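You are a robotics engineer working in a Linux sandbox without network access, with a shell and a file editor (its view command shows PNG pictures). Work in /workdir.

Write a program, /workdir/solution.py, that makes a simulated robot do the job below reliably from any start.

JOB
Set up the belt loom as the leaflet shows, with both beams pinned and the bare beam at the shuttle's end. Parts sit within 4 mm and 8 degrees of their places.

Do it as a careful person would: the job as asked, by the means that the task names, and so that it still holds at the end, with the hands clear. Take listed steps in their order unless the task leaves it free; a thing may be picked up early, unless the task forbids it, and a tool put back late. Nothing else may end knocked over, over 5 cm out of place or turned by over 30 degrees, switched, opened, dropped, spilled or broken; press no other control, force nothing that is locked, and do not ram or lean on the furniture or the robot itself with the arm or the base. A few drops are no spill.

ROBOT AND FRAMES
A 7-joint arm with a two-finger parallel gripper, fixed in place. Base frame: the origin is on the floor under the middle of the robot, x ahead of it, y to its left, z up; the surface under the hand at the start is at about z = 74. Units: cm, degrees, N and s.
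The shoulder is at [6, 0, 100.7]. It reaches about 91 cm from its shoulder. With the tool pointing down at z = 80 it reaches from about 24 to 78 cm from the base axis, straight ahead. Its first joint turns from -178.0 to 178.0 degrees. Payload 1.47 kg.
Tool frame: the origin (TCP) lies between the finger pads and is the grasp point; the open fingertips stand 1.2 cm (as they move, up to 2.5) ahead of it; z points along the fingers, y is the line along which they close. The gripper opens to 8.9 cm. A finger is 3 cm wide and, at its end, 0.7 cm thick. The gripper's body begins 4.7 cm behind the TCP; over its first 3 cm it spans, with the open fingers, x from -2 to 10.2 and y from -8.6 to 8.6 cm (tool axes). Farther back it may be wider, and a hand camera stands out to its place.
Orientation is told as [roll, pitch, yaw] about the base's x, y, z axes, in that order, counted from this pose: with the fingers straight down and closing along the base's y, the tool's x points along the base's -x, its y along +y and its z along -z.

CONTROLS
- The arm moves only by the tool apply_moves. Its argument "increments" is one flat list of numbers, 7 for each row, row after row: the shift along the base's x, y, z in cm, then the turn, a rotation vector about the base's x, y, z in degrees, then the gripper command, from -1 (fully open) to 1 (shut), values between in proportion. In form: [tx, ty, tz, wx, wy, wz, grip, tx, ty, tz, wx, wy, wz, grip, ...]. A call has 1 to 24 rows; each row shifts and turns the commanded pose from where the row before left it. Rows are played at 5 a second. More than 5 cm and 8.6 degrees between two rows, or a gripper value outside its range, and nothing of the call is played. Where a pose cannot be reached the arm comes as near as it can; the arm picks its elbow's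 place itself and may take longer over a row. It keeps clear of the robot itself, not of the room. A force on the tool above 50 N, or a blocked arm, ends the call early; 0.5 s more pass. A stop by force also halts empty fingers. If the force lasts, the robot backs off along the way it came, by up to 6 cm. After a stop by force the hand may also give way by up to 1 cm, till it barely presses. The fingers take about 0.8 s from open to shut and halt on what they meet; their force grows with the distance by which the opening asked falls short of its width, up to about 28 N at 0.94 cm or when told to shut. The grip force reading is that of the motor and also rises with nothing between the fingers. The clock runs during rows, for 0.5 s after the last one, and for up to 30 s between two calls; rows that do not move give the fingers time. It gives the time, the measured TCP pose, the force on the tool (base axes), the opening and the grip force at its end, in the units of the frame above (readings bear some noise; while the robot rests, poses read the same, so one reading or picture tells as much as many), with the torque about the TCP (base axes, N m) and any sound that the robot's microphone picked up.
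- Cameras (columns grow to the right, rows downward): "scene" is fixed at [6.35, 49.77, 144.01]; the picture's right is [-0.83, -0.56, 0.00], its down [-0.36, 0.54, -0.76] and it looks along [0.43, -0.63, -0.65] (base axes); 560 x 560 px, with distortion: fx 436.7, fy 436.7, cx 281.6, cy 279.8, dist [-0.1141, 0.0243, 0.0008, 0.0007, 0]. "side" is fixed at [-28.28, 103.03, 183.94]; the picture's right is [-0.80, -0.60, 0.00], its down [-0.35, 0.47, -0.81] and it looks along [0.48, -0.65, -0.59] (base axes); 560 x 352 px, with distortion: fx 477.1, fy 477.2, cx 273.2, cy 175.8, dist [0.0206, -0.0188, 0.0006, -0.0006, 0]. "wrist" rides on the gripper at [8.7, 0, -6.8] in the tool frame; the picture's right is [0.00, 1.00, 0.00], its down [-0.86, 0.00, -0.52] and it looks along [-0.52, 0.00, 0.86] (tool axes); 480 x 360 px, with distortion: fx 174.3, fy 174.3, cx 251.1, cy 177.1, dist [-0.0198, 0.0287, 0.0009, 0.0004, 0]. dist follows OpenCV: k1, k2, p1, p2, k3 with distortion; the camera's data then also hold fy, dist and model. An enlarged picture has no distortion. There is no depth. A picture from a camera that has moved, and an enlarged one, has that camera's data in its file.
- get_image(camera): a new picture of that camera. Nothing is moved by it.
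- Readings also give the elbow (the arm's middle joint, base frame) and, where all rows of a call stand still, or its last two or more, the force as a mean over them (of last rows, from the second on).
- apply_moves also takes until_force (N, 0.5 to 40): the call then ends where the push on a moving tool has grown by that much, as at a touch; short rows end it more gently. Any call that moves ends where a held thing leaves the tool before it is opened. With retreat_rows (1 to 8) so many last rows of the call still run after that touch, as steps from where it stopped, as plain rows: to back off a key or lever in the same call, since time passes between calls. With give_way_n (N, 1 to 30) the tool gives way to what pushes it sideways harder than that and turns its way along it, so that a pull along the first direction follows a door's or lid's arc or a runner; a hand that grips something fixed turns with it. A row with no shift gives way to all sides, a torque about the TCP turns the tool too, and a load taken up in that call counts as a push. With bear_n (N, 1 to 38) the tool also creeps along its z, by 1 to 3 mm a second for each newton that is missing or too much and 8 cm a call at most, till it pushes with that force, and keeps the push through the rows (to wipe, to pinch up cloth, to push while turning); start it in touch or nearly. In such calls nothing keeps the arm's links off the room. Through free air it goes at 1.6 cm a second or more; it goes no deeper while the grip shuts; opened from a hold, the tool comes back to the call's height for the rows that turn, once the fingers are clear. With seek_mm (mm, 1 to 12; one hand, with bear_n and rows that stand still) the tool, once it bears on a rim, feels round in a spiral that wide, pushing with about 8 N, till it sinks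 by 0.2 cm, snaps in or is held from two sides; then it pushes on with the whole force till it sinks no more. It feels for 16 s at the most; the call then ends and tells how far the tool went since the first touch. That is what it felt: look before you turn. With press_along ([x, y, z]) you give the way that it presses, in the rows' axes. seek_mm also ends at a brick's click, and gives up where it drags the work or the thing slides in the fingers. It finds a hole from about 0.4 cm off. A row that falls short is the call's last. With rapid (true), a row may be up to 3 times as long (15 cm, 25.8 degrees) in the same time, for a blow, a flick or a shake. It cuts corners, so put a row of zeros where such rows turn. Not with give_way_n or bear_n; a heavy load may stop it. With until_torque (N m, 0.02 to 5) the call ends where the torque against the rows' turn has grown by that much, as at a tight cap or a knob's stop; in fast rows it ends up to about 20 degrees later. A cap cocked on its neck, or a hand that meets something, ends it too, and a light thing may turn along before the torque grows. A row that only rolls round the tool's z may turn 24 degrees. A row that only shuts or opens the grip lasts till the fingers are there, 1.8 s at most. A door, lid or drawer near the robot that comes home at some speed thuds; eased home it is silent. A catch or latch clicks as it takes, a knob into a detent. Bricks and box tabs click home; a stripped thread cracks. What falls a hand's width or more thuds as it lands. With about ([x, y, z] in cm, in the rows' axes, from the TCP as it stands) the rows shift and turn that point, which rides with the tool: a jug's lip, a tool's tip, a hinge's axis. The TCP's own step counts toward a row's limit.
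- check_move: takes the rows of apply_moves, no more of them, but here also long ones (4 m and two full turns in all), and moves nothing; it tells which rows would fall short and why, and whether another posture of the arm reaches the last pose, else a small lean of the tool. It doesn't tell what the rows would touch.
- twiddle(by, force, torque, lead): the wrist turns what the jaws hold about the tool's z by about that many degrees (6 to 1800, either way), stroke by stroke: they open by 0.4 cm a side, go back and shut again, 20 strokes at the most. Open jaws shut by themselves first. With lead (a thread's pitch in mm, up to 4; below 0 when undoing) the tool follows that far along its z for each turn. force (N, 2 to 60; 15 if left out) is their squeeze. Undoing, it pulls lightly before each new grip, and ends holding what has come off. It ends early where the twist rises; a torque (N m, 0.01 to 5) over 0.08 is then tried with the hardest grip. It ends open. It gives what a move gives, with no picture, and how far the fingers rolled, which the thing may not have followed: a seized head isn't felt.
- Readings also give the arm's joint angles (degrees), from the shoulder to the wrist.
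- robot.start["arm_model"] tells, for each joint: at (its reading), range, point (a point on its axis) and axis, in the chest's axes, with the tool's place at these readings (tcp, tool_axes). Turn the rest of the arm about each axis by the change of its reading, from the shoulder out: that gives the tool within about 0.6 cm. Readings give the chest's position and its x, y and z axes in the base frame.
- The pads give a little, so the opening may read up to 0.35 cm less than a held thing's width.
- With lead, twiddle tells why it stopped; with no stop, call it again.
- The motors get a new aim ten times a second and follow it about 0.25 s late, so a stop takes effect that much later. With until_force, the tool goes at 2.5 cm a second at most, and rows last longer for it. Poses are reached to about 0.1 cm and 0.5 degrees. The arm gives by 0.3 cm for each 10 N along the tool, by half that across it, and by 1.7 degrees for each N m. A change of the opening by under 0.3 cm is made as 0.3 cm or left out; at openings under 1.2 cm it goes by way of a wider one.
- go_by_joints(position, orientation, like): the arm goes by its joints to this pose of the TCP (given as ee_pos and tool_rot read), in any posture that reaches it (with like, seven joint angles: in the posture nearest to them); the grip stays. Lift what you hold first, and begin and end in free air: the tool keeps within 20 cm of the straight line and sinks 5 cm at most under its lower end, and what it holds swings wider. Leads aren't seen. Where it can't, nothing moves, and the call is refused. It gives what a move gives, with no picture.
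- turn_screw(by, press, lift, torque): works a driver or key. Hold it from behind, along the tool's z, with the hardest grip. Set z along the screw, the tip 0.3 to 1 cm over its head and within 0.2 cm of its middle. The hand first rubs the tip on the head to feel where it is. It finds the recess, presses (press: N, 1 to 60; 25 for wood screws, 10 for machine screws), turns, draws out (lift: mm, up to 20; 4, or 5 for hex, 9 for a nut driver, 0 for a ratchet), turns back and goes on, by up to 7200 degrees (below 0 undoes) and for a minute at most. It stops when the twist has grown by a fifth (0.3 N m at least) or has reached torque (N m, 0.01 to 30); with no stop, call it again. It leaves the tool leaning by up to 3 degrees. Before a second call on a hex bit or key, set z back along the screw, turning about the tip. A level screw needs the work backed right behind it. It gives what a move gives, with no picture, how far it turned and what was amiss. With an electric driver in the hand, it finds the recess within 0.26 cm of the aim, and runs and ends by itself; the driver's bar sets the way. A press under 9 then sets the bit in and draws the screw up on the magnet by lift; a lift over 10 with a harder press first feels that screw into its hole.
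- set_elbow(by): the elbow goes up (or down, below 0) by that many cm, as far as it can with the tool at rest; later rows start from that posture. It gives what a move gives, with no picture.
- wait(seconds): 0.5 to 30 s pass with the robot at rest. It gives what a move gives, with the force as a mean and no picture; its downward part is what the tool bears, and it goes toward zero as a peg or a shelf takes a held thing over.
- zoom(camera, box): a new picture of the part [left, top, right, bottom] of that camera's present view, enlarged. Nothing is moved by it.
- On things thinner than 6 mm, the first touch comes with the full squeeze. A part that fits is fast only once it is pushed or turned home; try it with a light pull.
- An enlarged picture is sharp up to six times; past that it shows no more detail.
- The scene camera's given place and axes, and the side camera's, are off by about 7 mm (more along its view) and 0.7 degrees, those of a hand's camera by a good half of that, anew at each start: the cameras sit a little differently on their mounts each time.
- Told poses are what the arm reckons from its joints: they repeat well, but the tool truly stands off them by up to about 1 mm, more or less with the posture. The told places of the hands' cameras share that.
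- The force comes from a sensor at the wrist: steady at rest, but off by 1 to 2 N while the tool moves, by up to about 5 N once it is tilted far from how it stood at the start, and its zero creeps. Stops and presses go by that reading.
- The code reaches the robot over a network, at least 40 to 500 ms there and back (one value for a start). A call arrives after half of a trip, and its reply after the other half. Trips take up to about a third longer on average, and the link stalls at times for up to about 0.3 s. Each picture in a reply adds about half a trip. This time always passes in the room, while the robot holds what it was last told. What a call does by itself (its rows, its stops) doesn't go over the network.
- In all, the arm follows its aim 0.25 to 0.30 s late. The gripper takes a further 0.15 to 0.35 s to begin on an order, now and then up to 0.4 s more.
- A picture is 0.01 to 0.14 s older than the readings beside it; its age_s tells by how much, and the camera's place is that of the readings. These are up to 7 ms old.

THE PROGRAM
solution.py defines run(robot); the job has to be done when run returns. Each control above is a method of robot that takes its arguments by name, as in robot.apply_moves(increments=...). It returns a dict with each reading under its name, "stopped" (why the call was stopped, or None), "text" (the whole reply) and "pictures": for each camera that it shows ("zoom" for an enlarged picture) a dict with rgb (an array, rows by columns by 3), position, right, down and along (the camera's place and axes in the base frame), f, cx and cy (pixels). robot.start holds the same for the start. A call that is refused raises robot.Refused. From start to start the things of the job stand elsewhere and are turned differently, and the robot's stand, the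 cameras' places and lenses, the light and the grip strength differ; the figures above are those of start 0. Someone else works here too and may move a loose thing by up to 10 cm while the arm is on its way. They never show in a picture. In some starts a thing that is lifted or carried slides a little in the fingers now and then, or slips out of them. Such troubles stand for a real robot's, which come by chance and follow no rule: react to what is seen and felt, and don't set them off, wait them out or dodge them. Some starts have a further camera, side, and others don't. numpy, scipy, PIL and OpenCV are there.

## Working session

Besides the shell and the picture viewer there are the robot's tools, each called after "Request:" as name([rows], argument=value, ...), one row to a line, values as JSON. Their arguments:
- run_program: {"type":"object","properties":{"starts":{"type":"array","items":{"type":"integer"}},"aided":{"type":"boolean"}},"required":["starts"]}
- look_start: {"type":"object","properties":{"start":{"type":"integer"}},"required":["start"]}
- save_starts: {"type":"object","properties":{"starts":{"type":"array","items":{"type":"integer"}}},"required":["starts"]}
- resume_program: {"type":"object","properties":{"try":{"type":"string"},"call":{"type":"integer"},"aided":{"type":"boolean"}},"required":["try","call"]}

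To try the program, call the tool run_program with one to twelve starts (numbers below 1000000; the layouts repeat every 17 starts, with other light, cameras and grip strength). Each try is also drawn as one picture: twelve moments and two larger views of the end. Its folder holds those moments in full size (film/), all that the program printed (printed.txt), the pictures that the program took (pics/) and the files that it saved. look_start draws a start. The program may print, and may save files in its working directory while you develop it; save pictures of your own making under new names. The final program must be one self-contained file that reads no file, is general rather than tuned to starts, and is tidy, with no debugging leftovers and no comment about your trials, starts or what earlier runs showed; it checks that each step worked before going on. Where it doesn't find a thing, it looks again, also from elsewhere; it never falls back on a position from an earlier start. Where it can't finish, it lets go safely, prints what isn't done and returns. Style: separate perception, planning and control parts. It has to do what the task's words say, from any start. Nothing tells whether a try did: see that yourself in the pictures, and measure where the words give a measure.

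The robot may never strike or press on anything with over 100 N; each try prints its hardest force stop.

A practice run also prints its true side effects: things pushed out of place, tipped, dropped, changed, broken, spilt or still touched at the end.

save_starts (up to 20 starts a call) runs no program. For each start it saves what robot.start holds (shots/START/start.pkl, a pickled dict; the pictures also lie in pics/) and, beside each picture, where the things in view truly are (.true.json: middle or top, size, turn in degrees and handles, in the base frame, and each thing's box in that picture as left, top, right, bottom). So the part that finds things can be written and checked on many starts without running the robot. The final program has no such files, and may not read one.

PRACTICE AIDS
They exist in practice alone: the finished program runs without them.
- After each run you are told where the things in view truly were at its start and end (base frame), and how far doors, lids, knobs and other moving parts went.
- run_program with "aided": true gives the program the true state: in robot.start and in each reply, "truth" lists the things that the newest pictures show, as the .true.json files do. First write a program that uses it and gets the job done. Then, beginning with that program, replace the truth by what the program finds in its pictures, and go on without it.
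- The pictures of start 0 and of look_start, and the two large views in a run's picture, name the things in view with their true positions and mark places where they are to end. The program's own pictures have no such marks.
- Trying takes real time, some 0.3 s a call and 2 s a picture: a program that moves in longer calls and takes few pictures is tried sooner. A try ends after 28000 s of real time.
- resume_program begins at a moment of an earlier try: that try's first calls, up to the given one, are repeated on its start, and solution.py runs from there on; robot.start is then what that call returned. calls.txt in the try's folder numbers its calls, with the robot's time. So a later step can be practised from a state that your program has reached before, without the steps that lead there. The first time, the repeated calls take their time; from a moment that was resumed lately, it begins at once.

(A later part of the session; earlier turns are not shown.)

Request:
run_program(starts=[134,135,136,137,138,139,140,141,142,143,144,145])

```text
start 134: the program ran to its end; ended at 674 s after 519 calls; force stops 0; side effects: none; picture: runs/054_start134/film.png
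truly, at the start (base frame, cm): loom base middle [43.7, 10.0, 75.3], turned 29.0 degrees; short post middle [33.1, 34.6, 77.8], turned -4.0 degrees; short post middle [60.9, 30.2, 77.8], turned -31.0 degrees; short post middle [27.3, 34.5, 77.8], turned 91.0 degrees; short post middle [38.8, 45.9, 77.8], turned -137.0 degrees; tall post middle [53.9, 37.7, 80.8], turned -90.0 degrees; tall post middle [53.9, 31.7, 80.8], turned -90.0 degrees; red warp beam middle [51.6, -11.3, 75.2], turned -80.0 degrees; bare beam middle [48.2, -17.8, 75.2], turned -87.0 degrees; heddle rod middle [42.9, -26.0, 77.9], turned -100.0 degrees; brass pin middle [39.3, -29.4, 78.9], turned -100.0 degrees; brass pin middle [45.2, -30.4, 78.9], turned -100.0 degrees; weaving shuttle middle [40.4, 36.4, 75.2], turned -3.0 degrees; post rack middle [50.9, 37.7, 75.3], turned -90.0 degrees; leaflet middle [75.1, 5.7, 87.3], turned -93.0 degrees
truly, at the end (base frame, cm): loom base middle [43.7, 10.0, 75.3], turned 29.0 degrees; short post middle [29.5, 7.7, 78.8], turned 29.0 degrees; short post middle [53.2, 20.7, 78.8], turned 29.0 degrees; short post middle [34.2, -0.7, 78.8], turned -151.0 degrees; short post middle [57.9, 12.2, 78.8], turned -151.0 degrees; tall post middle [43.8, 4.6, 80.8], turned -151.0 degrees; tall post middle [39.2, 13.0, 80.8], turned -151.0 degrees; red warp beam middle [31.9, 3.5, 81.0], turned 29.0 degrees; bare beam middle [55.6, 16.5, 81.0], turned -151.0 degrees; heddle rod middle [41.6, 8.8, 84.8], turned 29.0 degrees; brass pin middle [35.6, -3.3, 79.7], turned -104.0 degrees; brass pin middle [59.4, 9.7, 79.7], turned 74.0 degrees; weaving shuttle middle [48.6, 12.7, 77.2], turned 29.0 degrees; leaflet middle [75.1, 5.7, 87.3], turned -93.0 degrees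; pin rack middle [42.7, -27.5, 75.8], turned -100.0 degrees; post rack middle [50.9, 37.7, 75.3], turned -90.0 degrees

start 135: the program ran to its end; ended at 782 s after 489 calls; force stops 0; side effects: none; picture: runs/054_start135/film.png
truly, at the start (base frame, cm): loom base middle [57.6, -0.4, 75.3], turned -82.0 degrees; short post middle [50.3, 42.3, 77.8], turned -51.0 degrees; short post middle [72.7, -4.2, 77.8], turned -108.0 degrees; short post middle [74.1, 17.5, 77.8], turned 67.0 degrees; short post middle [76.7, 27.7, 77.8], turned 172.0 degrees; tall post middle [63.4, 28.8, 80.8], turned -91.0 degrees; tall post middle [63.3, 22.8, 80.8], turned -91.0 degrees; red warp beam middle [62.1, -22.1, 75.2], turned -91.0 degrees; bare beam middle [55.9, -27.8, 75.2], turned -84.0 degrees; heddle rod middle [54.1, -36.4, 77.9], turned -80.0 degrees; brass pin middle [51.9, -40.9, 78.9], turned -80.0 degrees; brass pin middle [57.7, -39.8, 78.9], turned -80.0 degrees; weaving shuttle middle [41.6, 22.9, 75.2], turned 117.0 degrees; post rack middle [60.4, 28.9, 75.3], turned -91.0 degrees
truly, at the end (base frame, cm): loom base middle [57.6, -0.4, 75.3], turned -82.0 degrees; short post middle [51.0, 12.3, 78.8], turned -82.0 degrees; short post middle [60.5, 13.7, 78.8], turned -82.0 degrees; short post middle [64.3, -13.1, 78.8], turned 98.0 degrees; short post middle [54.8, -14.4, 78.8], turned 98.0 degrees; tall post middle [62.0, 2.8, 80.8], turned -82.0 degrees; tall post middle [52.5, 1.4, 80.8], turned -82.0 degrees; red warp beam middle [55.8, 13.0, 81.0], turned -82.0 degrees; bare beam middle [59.6, -13.8, 81.0], turned -82.0 degrees; heddle rod middle [57.3, 2.1, 84.8], turned -82.0 degrees; brass pin middle [51.9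, -14.9, 79.7], turned -6.0 degrees; brass pin middle [48.1, 12.0, 79.7], turned -2.0 degrees; weaving shuttle middle [58.4, -5.8, 77.2], turned 98.0 degrees; leaflet middle [88.8, -5.4, 87.3], turned -93.0 degrees; pin rack middle [54.3, -37.9, 75.8], turned -80.0 degrees; post rack middle [60.4, 28.9, 75.3], turned -91.0 degrees

start 136: the program ran to its end; ended at 601 s after 457 calls; force stops 0; side effects: none; picture: runs/054_start136/film.png
truly, at the start (base frame, cm): loom base middle [48.2, -12.5, 75.3], turned 174.0 degrees; short post middle [43.8, 20.3, 77.8], turned 157.0 degrees; short post middle [69.0, 25.5, 77.8], turned -108.0 degrees; short post middle [69.9, -2.7, 77.8], turned 130.0 degrees; short post middle [62.6, 26.9, 77.8], turned 83.0 degrees; tall post middle [61.3, 10.0, 80.8], turned -90.0 degrees; tall post middle [61.3, 4.0, 80.8], turned -90.0 degrees; red warp beam middle [55.1, -31.5, 75.2], turned -93.0 degrees; bare beam middle [67.0, -37.6, 75.2], turned -90.0 degrees; heddle rod middle [42.6, -47.4, 77.9], turned -75.0 degrees; brass pin middle [40.8, -52.0, 78.9], turned -75.0 degrees; brass pin middle [46.6, -50.4, 78.9], turned -75.0 degrees; weaving shuttle middle [40.2, 10.5, 75.2], turned -103.0 degrees; post rack middle [58.3, 10.0, 75.3], turned -90.0 degrees; leaflet middle [83.7, 0.5, 87.3], turned -92.0 degrees
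truly, at the end (base frame, cm): loom base middle [48.2, -12.5, 75.3], turned 174.0 degrees; short post middle [35.3, -6.3, 78.8], turned -6.0 degrees; short post middle [34.3, -15.9, 78.8], turned 174.0 degrees; short post middle [62.2, -9.1, 78.8], turned 174.0 degrees; short post middle [61.1, -18.7, 78.8], turned -6.0 degrees; tall post middle [51.2, -8.0, 80.8], turned 174.0 degrees; tall post middle [50.2, -17.5, 80.8], turned 174.0 degrees; red warp beam middle [61.7, -14.0, 81.0], turned -6.0 degrees; bare beam middle [34.8, -11.0, 81.0], turned 174.0 degrees; heddle rod middle [50.8, -12.7, 84.8], turned -6.0 degrees; brass pin middle [35.6, -3.2, 79.7], turned 114.0 degrees; brass pin middle [62.5, -6.2, 79.7], turned -30.0 degrees; weaving shuttle middle [42.7, -11.9, 77.2], turned 174.0 degrees; pin rack middle [43.0, -48.8, 75.8], turned -75.0 degrees; post rack middle [58.3, 10.0, 75.3], turned -90.0 degrees; leaflet middle [83.7, 0.5, 87.3], turned -92.0 degrees

start 137: the program ran to its end; ended at 795 s after 547 calls; force stops 0; side effects: none; picture: runs/054_start137/film.png
truly, at the start (base frame, cm): loom base middle [45.0, -1.3, 75.3], turned -177.0 degrees; short post middle [42.5, 13.9, 77.8], turned 151.0 degrees; short post middle [60.3, 28.0, 77.8], turned -178.0 degrees; short post middle [39.1, 24.3, 77.8], turned -74.0 degrees; short post middle [50.0, 49.5, 77.8], turned 147.0 degrees; tall post middle [53.0, 30.0, 80.8], turned -99.0 degrees; tall post middle [52.0, 24.1, 80.8], turned -99.0 degrees; red warp beam middle [39.0, -15.3, 75.2], turned -95.0 degrees; bare beam middle [51.1, -22.0, 75.2], turned -81.0 degrees; heddle rod middle [60.1, -32.7, 77.9], turned -98.0 degrees; brass pin middle [56.5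, -36.3, 78.9], turned -98.0 degrees; brass pin middle [62.5, -37.1, 78.9], turned -98.0 degrees; weaving shuttle middle [37.4, 41.0, 75.2], turned 40.0 degrees; post rack middle [50.0, 30.5, 75.3], turned -99.0 degrees
truly, at the end (base frame, cm): loom base middle [45.0, -1.3, 75.3], turned -177.0 degrees; short post middle [58.3, 4.1, 78.8], turned 2.0 degrees; short post middle [31.7, -6.8, 78.8], turned -177.0 degrees; short post middle [31.3, 2.8, 78.8], turned -178.0 degrees; short post middle [58.7, -5.5, 78.8], turned 3.0 degrees; tall post middle [47.7, -6.0, 80.8], turned 3.0 degrees; tall post middle [47.3, 3.6, 80.8], turned -177.0 degrees; red warp beam middle [58.5, -0.7, 81.0], turned 2.0 degrees; bare beam middle [31.5, -1.9, 81.0], turned -178.0 degrees; heddle rod middle [47.4, -1.2, 84.8], turned -177.0 degrees; brass pin middle [58.2, 7.1, 79.7], turned -146.0 degrees; brass pin middle [31.2, 5.9, 79.7], turned 115.0 degrees; weaving shuttle middle [39.5, -1.6, 77.2], turned 3.0 degrees; pin rack middle [59.9, -34.2, 75.8], turned -98.0 degrees; leaflet middle [77.6, 7.2, 87.3], turned -84.0 degrees; post rack middle [50.0, 30.5, 75.3], turned -99.0 degrees

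start 138: the program ran to its end; ended at 535 s after 442 calls; force stops 0; side effects: none; picture: runs/054_start138/film.png
truly, at the start (base frame, cm): loom base middle [45.5, -11.7, 75.3], turned 5.0 degrees; short post middle [63.1, 3.2, 77.8], turned -31.0 degrees; short post middle [69.5, 4.9, 77.8], turned -35.0 degrees; short post middle [56.8, 35.3, 77.8], turned -62.0 degrees; short post middle [46.1, 34.4, 77.8], turned -129.0 degrees; tall post middle [60.5, 16.2, 80.8], turned -85.0 degrees; tall post middle [61.0, 10.2, 80.8], turned -85.0 degrees; red warp beam middle [50.0, -27.7, 75.2], turned 104.0 degrees; bare beam middle [51.2, -37.4, 75.2], turned -92.0 degrees; heddle rod middle [47.3, -46.0, 77.9], turned -75.0 degrees; brass pin middle [45.5, -50.7, 78.9], turned -75.0 degrees; brass pin middle [51.3, -49.1, 78.9], turned -75.0 degrees; weaving shuttle middle [38.4, 15.3, 75.2], turned -4.0 degrees; pin rack middle [47.7, -47.5, 75.8], turned -75.0 degrees
truly, at the end (base frame, cm): loom base middle [45.5, -11.7, 75.3], turned 5.0 degrees; short post middle [58.5, -5.7, 78.8], turned 5.0 degrees; short post middle [59.4, -15.3, 78.8], turned 6.0 degrees; short post middle [31.6, -8.2, 78.8], turned -175.0 degrees; short post middle [32.4, -17.7, 78.8], turned -174.0 degrees; tall post middle [43.4, -16.7, 80.8], turned -175.0 degrees; tall post middle [42.5, -7.2, 80.8], turned -175.0 degrees; red warp beam middle [32.0, -13.0, 81.0], turned 5.0 degrees; bare beam middle [58.9, -10.5, 81.0], turned -175.0 degrees; heddle rod middle [43.0, -12.0, 84.8], turned -175.0 degrees; brass pin middle [59.7, -18.2, 79.7], turned -158.0 degrees; brass pin middle [32.7, -20.8, 79.7], turned 35.0 degrees; weaving shuttle middle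 [50.9, -11.3, 77.2], turned 5.0 degrees; pin rack middle [47.7, -47.5, 75.8], turned -75.0 degrees; post rack middle [57.5, 15.9, 75.3], turned -85.0 degrees; leaflet middle [84.2, -4.9, 87.3], turned -86.0 degrees

start 139: the program ran to its end; ended at 678 s after 489 calls; force stops 0; side effects: none; picture: runs/054_start139/film.png
truly, at the start (base frame, cm): loom base middle [48.5, 3.0, 75.3], turned 11.0 degrees; short post middle [66.8, 26.1, 77.8], turned -36.0 degrees; short post middle [43.4, 19.0, 77.8], turned 66.0 degrees; short post middle [65.2, 18.8, 77.8], turned 15.0 degrees; short post middle [68.4, 43.3, 77.8], turned 37.0 degrees; tall post middle [59.1, 31.0, 80.8], turned -93.0 degrees; tall post middle [58.8, 25.0, 80.8], turned -93.0 degrees; red warp beam middle [55.5, -12.8, 75.2], turned -90.0 degrees; bare beam middle [60.4, -17.7, 75.2], turned -90.0 degrees; heddle rod middle [67.7, -32.0, 77.9], turned -107.0 degrees; brass pin middle [63.6, -34.9, 78.9], turned -107.0 degrees; brass pin middle [69.3, -36.7, 78.9], turned -107.0 degrees; weaving shuttle middle [40.0, 41.1, 75.2], turned 115.0 degrees
truly, at the end (base frame, cm): loom base middle [48.5, 3.0, 75.3], turned 11.0 degrees; short post middle [62.7, 0.8, 78.8], turned 11.0 degrees; short post middle [34.4, 5.2, 78.8], turned -169.0 degrees; short post middle [36.2, -4.3, 78.8], turned 11.0 degrees; short post middle [60.8, 10.3, 78.8], turned 11.0 degrees; tall post middle [47.0, -2.2, 80.8], turned -169.0 degrees; tall post middle [45.2, 7.2, 80.8], turned -169.0 degrees; red warp beam middle [35.3, 0.4, 81.0], turned 11.0 degrees; bare beam middle [61.8, 5.6, 81.0], turned 11.0 degrees; heddle rod middle [46.1, 2.5, 84.8], turned 11.0 degrees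; brass pin middle [36.7, -7.2, 79.7], turned 80.0 degrees; brass pin middle [63.3, -2.1, 79.7], turned 56.0 degrees; weaving shuttle middle [54.0, 4.2, 77.2], turned 11.0 degrees; leaflet middle [83.8, 7.0, 87.3], turned -93.0 degrees; pin rack middle [67.2, -33.4, 75.8], turned -107.0 degrees; post rack middle [56.1, 31.2, 75.3], turned -93.0 degrees

start 140: the program ran to its end; ended at 516 s after 417 calls; force stops 0; side effects: none; picture: runs/054_start140/film.png
truly, at the start (base frame, cm): loom base middle [48.4, 5.2, 75.3], turned -5.0 degrees; short post middle [61.1, 47.6, 77.8], turned -160.0 degrees; short post middle [42.2, 39.5, 77.8], turned 6.0 degrees; short post middle [46.8, 44.6, 77.8], turned 84.0 degrees; short post middle [63.4, 43.2, 77.8], turned -178.0 degrees; tall post middle [56.6, 29.8, 80.8], turned -99.0 degrees; tall post middle [55.7, 23.8, 80.8], turned -99.0 degrees; red warp beam middle [60.0, -8.8, 75.2], turned -89.0 degrees; bare beam middle [51.3, -14.1, 75.2], turned -90.0 degrees; heddle rod middle [63.0, -29.5, 77.9], turned -96.0 degrees; brass pin middle [59.6, -33.1, 78.9], turned -96.0 degrees; brass pin middle [65.5, -33.8, 78.9], turned -96.0 degrees; weaving shuttle middle [39.4, 27.7, 75.2], turned 150.0 degrees; post rack middle [53.6, 30.2, 75.3], turned -99.0 degrees
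truly, at the end (base frame, cm): loom base middle [48.4, 5.2, 75.3], turned -5.0 degrees; short post middle [62.3, 8.9, 78.8], turned 175.0 degrees; short post middle [35.4, 11.1, 78.8], turned -4.0 degrees; short post middle [34.6, 1.5, 78.8], turned 175.0 degrees; short post middle [61.5, -0.7, 78.8], turned 176.0 degrees; tall post middle [46.4, 10.2, 80.8], turned -5.0 degrees; tall post middle [45.6, 0.7, 80.8], turned -5.0 degrees; red warp beam middle [35.0, 6.3, 81.0], turned -5.0 degrees; bare beam middle [61.9, 4.1, 81.0], turned 175.0 degrees; heddle rod middle [46.0, 5.5, 84.8], turned 175.0 degrees; brass pin middle [34.4, -1.4, 79.7], turned 174.0 degrees; brass pin middle [61.2, -3.7, 79.7], turned 38.0 degrees; weaving shuttle middle [54.0, 4.8, 77.2], turned -5.0 degrees; pin rack middle [62.8, -31.0, 75.8], turned -96.0 degrees; post rack middle [53.6, 30.2, 75.3], turned -99.0 degrees; leaflet middle [89.4, 1.6, 87.3], turned -90.0 degrees

start 141: the program ran to its end; ended at 531 s after 418 calls; force stops 0; side effects: none; picture: runs/054_start141/film.png
truly, at the start (base frame, cm): loom base middle [54.8, -4.3, 75.3], turned -88.0 degrees; short post middle [71.5, 24.3, 77.8], turned -131.0 degrees; short post middle [43.2, 32.4, 77.8], turned 72.0 degrees; short post middle [33.2, 12.8, 77.8], turned -148.0 degrees; short post middle [65.3, 16.2, 77.8], turned -55.0 degrees; tall post middle [58.9, 25.7, 80.8], turned -93.0 degrees; tall post middle [58.6, 19.7, 80.8], turned -93.0 degrees; red warp beam middle [40.6, -26.5, 75.2], turned -87.0 degrees; bare beam middle [55.1, -31.9, 75.2], turned -91.0 degrees; heddle rod middle [56.2, -40.2, 77.9], turned -81.0 degrees; brass pin middle [53.9, -44.6, 78.9], turned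 -81.0 degrees; brass pin middle [59.8, -43.7, 78.9], turned -81.0 degrees; weaving shuttle middle [33.4, -4.2, 75.2], turned -14.0 degrees; pin rack middle [56.4, -41.7, 75.8], turned -81.0 degrees; leaflet middle [81.9, -3.9, 87.3], turned -101.0 degrees
truly, at the end (base frame, cm): loom base middle [54.8, -4.3, 75.3], turned -88.0 degrees; short post middle [60.1, -17.7, 78.8], turned -88.0 degrees; short post middle [49.4, 8.9, 78.8], turned 92.0 degrees; short post middle [59.1, 9.4, 78.8], turned -88.0 degrees; short post middle [50.5, -18.0, 78.8], turned -88.0 degrees; tall post middle [59.5, -1.7, 80.8], turned -88.0 degrees; tall post middle [49.9, -2.0, 80.8], turned -87.0 degrees; red warp beam middle [54.3, 9.2, 81.0], turned -88.0 degrees; bare beam middle [55.3, -17.8, 81.0], turned 92.0 degrees; heddle rod middle [54.7, -1.8, 84.8], turned 92.0 degrees; brass pin middle [46.4, 8.9, 79.7], turned 137.0 degrees; brass pin middle [47.5, -18.1, 79.7], turned -2.0 degrees; weaving shuttle middle [55.0, -9.8, 77.2], turned 92.0 degrees; leaflet middle [81.9, -3.9, 87.3], turned -101.0 degrees; pin rack middle [56.4, -41.7, 75.8], turned -81.0 degrees; post rack middle [55.9, 25.9, 75.3], turned -93.0 degrees

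start 142: the program ran to its end; ended at 670 s after 472 calls; force stops 0; side effects: none; picture: runs/054_start142/film.png
truly, at the start (base frame, cm): loom base middle [50.6, 6.7, 75.3], turned -91.0 degrees; short post middle [69.4, 35.9, 77.8], turned -82.0 degrees; short post middle [63.9, 13.2, 77.8], turned 150.0 degrees; short post middle [41.3, 33.3, 77.8], turned 51.0 degrees; short post middle [34.5, 15.1, 77.8], turned 139.0 degrees; tall post middle [55.0, 34.0, 80.8], turned -90.0 degrees; tall post middle [55.0, 28.0, 80.8], turned -90.0 degrees; red warp beam middle [53.1, -14.3, 75.2], turned -83.0 degrees; bare beam middle [48.0, -20.9, 75.2], turned -88.0 degrees; heddle rod middle [44.7, -29.1, 77.9], turned -83.0 degrees; brass pin middle [42.2, -33.4, 78.9], turned -83.0 degrees; brass pin middle [48.1, -32.7, 78.9], turned -83.0 degrees; weaving shuttle middle [29.0, 28.1, 75.2], turned -124.0 degrees; post rack middle [52.0, 34.0, 75.3], turned -90.0 degrees
truly, at the end (base frame, cm): loom base middle [50.6, 6.7, 75.3], turned -91.0 degrees; short post middle [55.7, 20.1, 78.8], turned 89.0 degrees; short post middle [45.5, -6.7, 78.8], turned -91.0 degrees; short post middle [46.0, 20.3, 78.8], turned -91.0 degrees; short post middle [55.1, -6.9, 78.8], turned 88.0 degrees; tall post middle [45.8, 9.3, 80.8], turned 89.0 degrees; tall post middle [55.4, 9.1, 80.8], turned 89.0 degrees; red warp beam middle [50.8, 20.2, 81.0], turned 89.0 degrees; bare beam middle [50.3, -6.8, 81.0], turned -91.0 degrees; heddle rod middle [50.6, 9.2, 84.8], turned -91.0 degrees; brass pin middle [43.0, 20.4, 79.7], turned 113.0 degrees; brass pin middle [42.5, -6.6, 79.7], turned 0.0 degrees; weaving shuttle middle [50.4, 1.2,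 77.2], turned 89.0 degrees; leaflet middle [77.1, 9.4, 87.3], turned -89.0 degrees; pin rack middle [45.0, -30.7, 75.8], turned -82.0 degrees; post rack middle [52.0, 34.0, 75.3], turned -90.0 degrees

start 143: the program ran to its end; ended at 579 s after 438 calls; force stops 0; side effects: none; picture: runs/054_start143/film.png
truly, at the start (base frame, cm): loom base middle [50.3, -9.5, 75.3], turned -91.0 degrees; short post middle [60.1, 13.9, 77.8], turned -123.0 degrees; short post middle [25.1, -1.6, 77.8], turned -161.0 degrees; short post middle [30.9, -0.6, 77.8], turned 23.0 degrees; short post middle [61.5, 24.0, 77.8], turned -54.0 degrees; tall post middle [51.2, 22.9, 80.8], turned -100.0 degrees; tall post middle [50.1, 17.0, 80.8], turned -100.0 degrees; red warp beam middle [42.6, -31.6, 75.2], turned -97.0 degrees; bare beam middle [45.5, -39.2, 75.2], turned -99.0 degrees; heddle rod middle [58.8, -47.7, 77.9], turned -101.0 degrees; brass pin middle [55.1, -51.0, 78.9], turned -101.0 degrees; brass pin middle [61.0, -52.2, 78.9], turned -101.0 degrees; weaving shuttle middle [33.6, 22.0, 75.2], turned -123.0 degrees; post rack middle [48.2, 23.5, 75.3], turned -100.0 degrees; leaflet middle [76.6, -6.8, 87.3], turned -83.0 degrees
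truly, at the end (base frame, cm): loom base middle [50.3, -9.5, 75.3], turned -91.0 degrees; short post middle [54.8, -23.1, 78.8], turned -91.0 degrees; short post middle [45.3, -22.9, 78.8], turned -91.0 degrees; short post middle [55.5, 3.9, 78.8], turned 89.0 degrees; short post middle [45.8, 4.1, 78.8], turned -91.0 degrees; tall post middle [45.6, -6.9, 80.8], turned 89.0 degrees; tall post middle [55.2, -7.1, 80.8], turned -91.0 degrees; red warp beam middle [50.6, 4.0, 81.0], turned 89.0 degrees; bare beam middle [50.1, -23.1, 81.0], turned 89.0 degrees; heddle rod middle [50.3, -7.0, 84.8], turned 89.0 degrees; brass pin middle [42.9, 4.1, 79.7], turned -46.0 degrees; brass pin middle [42.3, -22.9, 79.7], turned -140.0 degrees; weaving shuttle middle [50.3, -14.9, 77.2], turned -91.0 degrees; leaflet middle [76.6, -6.8, 87.3], turned -83.0 degrees; pin rack middle [58.5, -49.2, 75.8], turned -101.0 degrees; post rack middle [48.2, 23.5, 75.3], turned -100.0 degrees

start 144: the program ran to its end; ended at 912 s after 543 calls; force stops 0; side effects: none; picture: runs/054_start144/film.png
truly, at the start (base frame, cm): loom base middle [36.5, -5.6, 75.3], turned -92.0 degrees; short post middle [61.6, 14.0, 77.8], turned 153.0 degrees; short post middle [55.1, -0.6, 77.8], turned -64.0 degrees; short post middle [50.4, 2.4, 77.8], turned 92.0 degrees; short post middle [61.7, 30.6, 77.8], turned -9.0 degrees; tall post middle [52.6, 24.3, 80.8], turned -79.0 degrees; tall post middle [53.8, 18.4, 80.8], turned -79.0 degrees; red warp beam middle [49.6, -26.2, 75.2], turned -84.0 degrees; bare beam middle [50.4, -33.6, 75.2], turned -90.0 degrees; heddle rod middle [42.8, -44.4, 77.9], turned -107.0 degrees; brass pin middle [38.8, -47.3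, 78.9], turned -107.0 degrees; brass pin middle [44.5, -49.1, 78.9], turned -107.0 degrees; weaving shuttle middle [35.5, 22.7, 75.2], turned -59.0 degrees; pin rack middle [42.4, -45.8, 75.8], turned -107.0 degrees
truly, at the end (base frame, cm): loom base middle [36.5, -5.6, 75.3], turned -92.0 degrees; short post middle [40.9, -19.3, 78.8], turned -92.0 degrees; short post middle [31.3, -19.0, 78.8], turned -92.0 degrees; short post middle [41.9, 7.7, 78.8], turned 88.0 degrees; short post middle [32.3, 8.1, 78.8], turned -92.0 degrees; tall post middle [31.9, -3.0, 80.8], turned -92.0 degrees; tall post middle [41.5, -3.3, 80.8], turned -92.0 degrees; red warp beam middle [37.1, 7.9, 81.0], turned 88.0 degrees; bare beam middle [36.0, -19.1, 81.0], turned 88.0 degrees; heddle rod middle [36.6, -3.2, 84.8], turned -92.0 degrees; brass pin middle [29.3, 8.2, 79.7], turned 177.0 degrees; brass pin middle [28.2, -18.8, 79.7], turned -105.0 degrees; weaving shuttle middle [36.3, -11.1, 77.2], turned -92.0 degrees; pin rack middle [42.4, -45.8, 75.8], turned -107.0 degrees; post rack middle [49.7, 23.7, 75.3], turned -79.0 degrees

start 145: the program ran to its end; ended at 715 s after 471 calls; force stops 0; side effects: none; picture: runs/054_start145/film.png
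truly, at the start (base frame, cm): loom base middle [45.4, -10.6, 75.3], turned 160.0 degrees; short post middle [67.5, 25.5, 77.8], turned 132.0 degrees; short post middle [48.8, 35.1, 77.8], turned -150.0 degrees; short post middle [62.7, 31.9, 75.1], turned -16.0 degrees; short post middle [67.4, 12.2, 77.8], turned -125.0 degrees; tall post middle [58.1, 17.1, 80.8], turned -82.0 degrees; tall post middle [58.9, 11.2, 80.8], turned -82.0 degrees; red warp beam middle [41.2, -29.6, 75.2], turned 86.0 degrees; bare beam middle [48.1, -37.2, 75.2], turned -92.0 degrees; heddle rod middle [50.5, -47.4, 77.9], turned -58.0 degrees; brass pin middle [50.0, -52.4, 78.9], turned -58.0 degrees; brass pin middle [55.1, -49.2, 78.9], turned -58.0 degrees; weaving shuttle middle [38.7, 19.8, 75.2], turned 48.0 degrees; post rack middle [55.1, 16.7, 75.3], turned -82.0 degrees
truly, at the end (base frame, cm): loom base middle [45.4, -10.6, 75.3], turned 160.0 degrees; short post middle [56.4, -19.9, 78.8], turned -20.0 degrees; short post middle [59.8, -10.8, 78.8], turned -20.0 degrees; short post middle [31.1, -10.4, 78.8], turned -21.0 degrees; short post middle [34.5, -1.4, 78.8], turned 160.0 degrees; tall post middle [49.5, -7.0, 80.8], turned 160.0 degrees; tall post middle [46.1, -16.0, 80.8], turned 160.0 degrees; red warp beam middle [58.1, -15.4, 81.0], turned -20.0 degrees; bare beam middle [32.8, -5.9, 81.0], turned -20.0 degrees; heddle rod middle [47.8, -11.5, 84.8], turned -20.0 degrees; brass pin middle [35.5, 1.4, 79.7], turned 125.0 degrees; brass pin middle [60.9, -8.1, 79.7], turned 25.0 degrees; weaving shuttle middle [40.3, -8.7, 77.2], turned -20.0 degrees; pin rack middle [51.2, -48.7, 75.8], turned -58.0 degrees; leaflet middle [81.6, -9.4, 87.3],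 turned -88.0 degrees; post rack middle [55.1, 16.7, 75.3], turned -82.0 degrees
```

```bash
cd /workdir && cat dev/verify.py; cat > /tmp/e054.txt <<'EOF'
134:43.7 10.0 75.3 29;29.5 7.7 78.8 29;53.2 20.7 78.8 29;34.2 -0.7 78.8 -151;57.9 12.2 78.8 -151;43.8 4.6 80.8 -151;39.2 13.0 80.8 -151;31.9 3.5 81.0 29;55.6 16.5 81.0 -151;41.6 8.8 84.8 29;35.6 -3.3 79.7 -104;59.4 9.7 79.7 74;48.6 12.7 77.2 29
135:57.6 -0.4 75.3 -82;51.0 12.3 78.8 -82;60.5 13.7 78.8 -82;64.3 -13.1 78.8 98;54.8 -14.4 78.8 98;62.0 2.8 80.8 -82;52.5 1.4 80.8 -82;55.8 13.0 81.0 -82;59.6 -13.8 81.0 -82;57.3 2.1 84.8 -82;51.9 -14.9 79.7 -6;48.1 12.0 79.7 -2;58.4 -5.8 77.2 98
136:48.2 -12.5 75.3 174;35.3 -6.3 78.8 -6;34.3 -15.9 78.8 174;62.2 -9.1 78.8 174;61.1 -18.7 78.8 -6;51.2 -8.0 80.8 174;50.2 -17.5 80.8 174;61.7 -14.0 81.0 -6;34.8 -11.0 81.0 174;50.8 -12.7 84.8 -6;35.6 -3.2 79.7 114;62.5 -6.2 79.7 -30;42.7 -11.9 77.2 174
137:45.0 -1.3 75.3 -177;58.3 4.1 78.8 2;31.7 -6.8 78.8 -177;31.3 2.8 78.8 -178;58.7 -5.5 78.8 3;47.7 -6.0 80.8 3;47.3 3.6 80.8 -177;58.5 -0.7 81.0 2;31.5 -1.9 81.0 -178;47.4 -1.2 84.8 -177;58.2 7.1 79.7 -146;31.2 5.9 79.7 115;39.5 -1.6 77.2 3
138:45.5 -11.7 75.3 5;58.5 -5.7 78.8 5;59.4 -15.3 78.8 6;31.6 -8.2 78.8 -175;32.4 -17.7 78.8 -174;43.4 -16.7 80.8 -175;42.5 -7.2 80.8 -175;32.0 -13.0 81.0 5;58.9 -10.5 81.0 -175;43.0 -12.0 84.8 -175;59.7 -18.2 79.7 -158;32.7 -20.8 79.7 35;50.9 -11.3 77.2 5
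139:48.5 3.0 75.3 11;62.7 0.8 78.8 11;34.4 5.2 78.8 -169;36.2 -4.3 78.8 11;60.8 10.3 78.8 11;47.0 -2.2 80.8 -169;45.2 7.2 80.8 -169;35.3 0.4 81.0 11;61.8 5.6 81.0 11;46.1 2.5 84.8 11;36.7 -7.2 79.7 80;63.3 -2.1 79.7 56;54.0 4.2 77.2 11
140:48.4 5.2 75.3 -5;62.3 8.9 78.8 175;35.4 11.1 78.8 -4;34.6 1.5 78.8 175;61.5 -0.7 78.8 176;46.4 10.2 80.8 -5;45.6 0.7 80.8 -5;35.0 6.3 81.0 -5;61.9 4.1 81.0 175;46.0 5.5 84.8 175;34.4 -1.4 79.7 174;61.2 -3.7 79.7 38;54.0 4.8 77.2 -5
141:54.8 -4.3 75.3 -88;60.1 -17.7 78.8 -88;49.4 8.9 78.8 92;59.1 9.4 78.8 -88;50.5 -18.0 78.8 -88;59.5 -1.7 80.8 -88;49.9 -2.0 80.8 -87;54.3 9.2 81.0 -88;55.3 -17.8 81.0 92;54.7 -1.8 84.8 92;46.4 8.9 79.7 137;47.5 -18.1 79.7 -2;55.0 -9.8 77.2 92
142:50.6 6.7 75.3 -91;55.7 20.1 78.8 89;45.5 -6.7 78.8 -91;46.0 20.3 78.8 -91;55.1 -6.9 78.8 88;45.8 9.3 80.8 89;55.4 9.1 80.8 89;50.8 20.2 81.0 89;50.3 -6.8 81.0 -91;50.6 9.2 84.8 -91;43.0 20.4 79.7 113;42.5 -6.6 79.7 0;50.4 1.2 77.2 89
143:50.3 -9.5 75.3 -91;54.8 -23.1 78.8 -91;45.3 -22.9 78.8 -91;55.5 3.9 78.8 89;45.8 4.1 78.8 -91;45.6 -6.9 80.8 89;55.2 -7.1 80.8 -91;50.6 4.0 81.0 89;50.1 -23.1 81.0 89;50.3 -7.0 84.8 89;42.9 4.1 79.7 -46;42.3 -22.9 79.7 -140;50.3 -14.9 77.2 -91
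144:36.5 -5.6 75.3 -92;40.9 -19.3 78.8 -92;31.3 -19.0 78.8 -92;41.9 7.7 78.8 88;32.3 8.1 78.8 -92;31.9 -3.0 80.8 -92;41.5 -3.3 80.8 -92;37.1 7.9 81.0 88;36.0 -19.1 81.0 88;36.6 -3.2 84.8 -92;29.3 8.2 79.7 177;28.2 -18.8 79.7 -105;36.3 -11.1 77.2 -92
145:45.4 -10.6 75.3 160;56.4 -19.9 78.8 -20;59.8 -10.8 78.8 -20;31.1 -10.4 78.8 -21;34.5 -1.4 78.8 160;49.5 -7.0 80.8 160;46.1 -16.0 80.8 160;58.1 -15.4 81.0 -20;32.8 -5.9 81.0 -20;47.8 -11.5 84.8 -20;35.5 1.4 79.7 125;60.9 -8.1 79.7 25;40.3 -8.7 77.2 -20
EOF
python3 dev/verify.py < /tmp/e054.txt; wc -c runs/054_*/printed.txt; cat dev/sheet2.py
```

```text
import numpy as np,sys
G={'s':[(x,y,78.8) for x in(-13.5,13.5) for y in(-4.8,4.8)],'t':[(-2.5,y,80.8) for y in(-4.8,4.8)],'R':[(-13.5,0,81)],'B':[(13.5,0,81)],'r':[(-2.5,0,84.8)],'p':[(x,-7.8,79.7) for x in(-13.5,13.5)],'h':[(5.5,0,77.2)]}
for line in sys.stdin:
    n,rest=line.split(':'); v=[list(map(float,p.split())) for p in rest.split(';')]; b=v[0]; a=np.radians(b[3]); R=np.array([[np.cos(a),np.sin(a)],[-np.sin(a),np.cos(a)]])
    used=set(); wd=wa=0
    for k,p in zip('ssssttRBrpph',v[1:]):
        q=np.r_[R@(np.array(p[:2])-b[:2]),p[2]]; d=[np.linalg.norm(q-g) for g in G[k]]; used.add((k,int(np.argmin(d)))); wd=max(wd,min(d))
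        if k!='p': wa=max(wa,abs((p[3]-b[3]+90)%180-90))
    print(n,len(used),'places, worst %.1f mm, %.0f deg'%(10*wd,wa))
134 12 places, worst 1.6 mm, 0 deg
135 12 places, worst 1.6 mm, 0 deg
136 12 places, worst 1.3 mm, 0 deg
137 12 places, worst 1.6 mm, 1 deg
138 12 places, worst 1.6 mm, 1 deg
139 12 places, worst 1.8 mm, 0 deg
140 12 places, worst 1.4 mm, 1 deg
141 12 places, worst 1.8 mm, 1 deg
142 12 places, worst 1.0 mm, 1 deg
143 12 places, worst 1.7 mm, 0 deg
144 12 places, worst 1.3 mm, 0 deg
145 12 places, worst 2.6 mm, 1 deg
0 runs/054_start134/printed.txt
0 runs/054_start135/printed.txt
0 runs/054_start136/printed.txt
0 runs/054_start137/printed.txt
0 runs/054_start138/printed.txt
0 runs/054_start139/printed.txt
0 runs/054_start140/printed.txt
0 runs/054_start141/printed.txt
0 runs/054_start142/printed.txt
0 runs/054_start143/printed.txt
0 runs/054_start144/printed.txt
0 runs/054_start145/printed.txt
0 total
# the few pictures before each survey but the first, and the close views after it
import sys,glob,cv2,numpy as np,json,re
ims=[]
for run in sys.argv[1:]:
    d='/workdir/runs/'+run
    calls=[l.split() for l in open(d+'/calls.txt')]
    z=[float(c[1]) for c in calls if c[3]=='zoom']; pics=sorted(glob.glob(d+'/pics/*_zoom.png'))
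    J=[json.load(open(p[:-3]+'json')) for p in pics]
    F=[j['f'] for j in J]; starts=[i for i in range(9,len(z)-8) if np.ptp(F[i:i+9])<1.5 and abs(F[i-1]-F[i])>=1.5]
    for i in starts:
        print(run,'survey at',z[i],'|',' '.join('%s:%s'%(c[1],c[3][:2]) for c in calls if z[i-3]<=float(c[1])<=z[i]))
        for k in (i-3,i-2,i-1,i+9,i+10):
            im=cv2.imread(pics[min(k,len(z)-1)]); s=320/max(im.shape[:2]); im=cv2.resize(im,None,fx=s,fy=s,interpolation=cv2.INTER_AREA)
            c=np.zeros((245,320,3),np.uint8); h=min(245,im.shape[0]); c[:h,:im.shape[1]]=im[:h]
            cv2.putText(c,f'{run[-3:]} {z[k]:.0f}s',(4,16),0,.55,(0,255,255),2); ims.append(c)
if ims: cv2.imwrite('/tmp/a.png',np.vstack([np.hstack(ims[i:i+5]) for i in range(0,len(ims),5)]))
```

```bash
cd /workdir && rm -f /tmp/a.png; python3 dev/sheet2.py $(ls runs | grep '^054_') 2>&1 | cut -c1-400 | head -80; python3 -c "
from PIL import Image; print(Image.open('/tmp/a.png').size)"
```

```text
054_start134 survey at 370.0 | 352.0:zo 353.7:ap 353.8:zo 355.2:ap 355.3:zo 357.1:ap 358.0:ap 359.4:ap 361.4:ap 363.3:ap 365.0:ap 366.0:ap 367.9:ap 369.9:go 370.0:zo
054_start135 survey at 101.3 | 75.5:zo 77.2:ap 77.5:zo 79.4:ap 80.6:ap 82.3:ap 84.5:ap 86.6:ap 88.5:ap 91.2:go 91.5:zo 93.4:ap 96.0:ap 98.1:ap 101.0:go 101.3:zo
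054_start136 survey at 336.3 | 321.4:zo 323.7:ap 324.6:ap 327.5:go 327.6:zo 329.3:ap 329.4:zo 331.2:ap 332.7:ap 333.6:ap 336.2:go 336.3:zo
054_start137 survey at 331.9 | 310.1:zo 311.0:ap 311.2:zo 312.5:ap 312.6:zo 315.2:ap 316.1:ap 317.6:ap 319.0:ap 321.0:ap 322.5:ap 326.0:go 326.9:ap 328.7:ap 331.8:go 331.9:zo
054_start137 survey at 517.6 | 498.8:zo 500.5:ap 500.6:zo 502.1:ap 502.3:zo 504.1:ap 505.0:ap 506.4:ap 508.4:ap 510.3:ap 511.9:ap 513.0:ap 514.9:ap 517.5:go 517.6:zo
054_start139 survey at 109.7 | 75.5:zo 87.2:ap 89.0:go 90.7:ap 91.0:zo 92.5:ap 92.7:zo 94.4:ap 95.4:ap 96.9:ap 99.0:ap 100.9:ap 102.6:ap 104.5:ap 105.7:ap 109.5:go 109.7:zo
054_start142 survey at 470.9 | 451.3:zo 452.2:ap 452.4:zo 453.9:ap 454.0:zo 455.6:ap 456.4:ap 457.9:ap 459.1:ap 461.7:ap 463.2:ap 464.9:go 465.9:ap 467.7:ap 470.8:go 470.9:zo
054_start144 survey at 166.1 | 131.2:zo 141.3:ap 143.6:go 145.5:ap 145.9:zo 147.9:ap 148.2:zo 150.2:ap 151.3:ap 153.0:ap 155.3:ap 157.3:ap 159.3:ap 161.6:ap 162.9:ap 165.8:go 166.1:zo
054_start144 survey at 815.2 | 792.4:zo 794.3:ap 794.6:zo 796.6:ap 796.9:zo 798.7:ap 799.9:ap 801.4:ap 803.2:ap 805.4:ap 807.2:ap 809.0:go 810.1:ap 812.2:ap 814.8:go 815.2:zo
(1600, 2205)
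```

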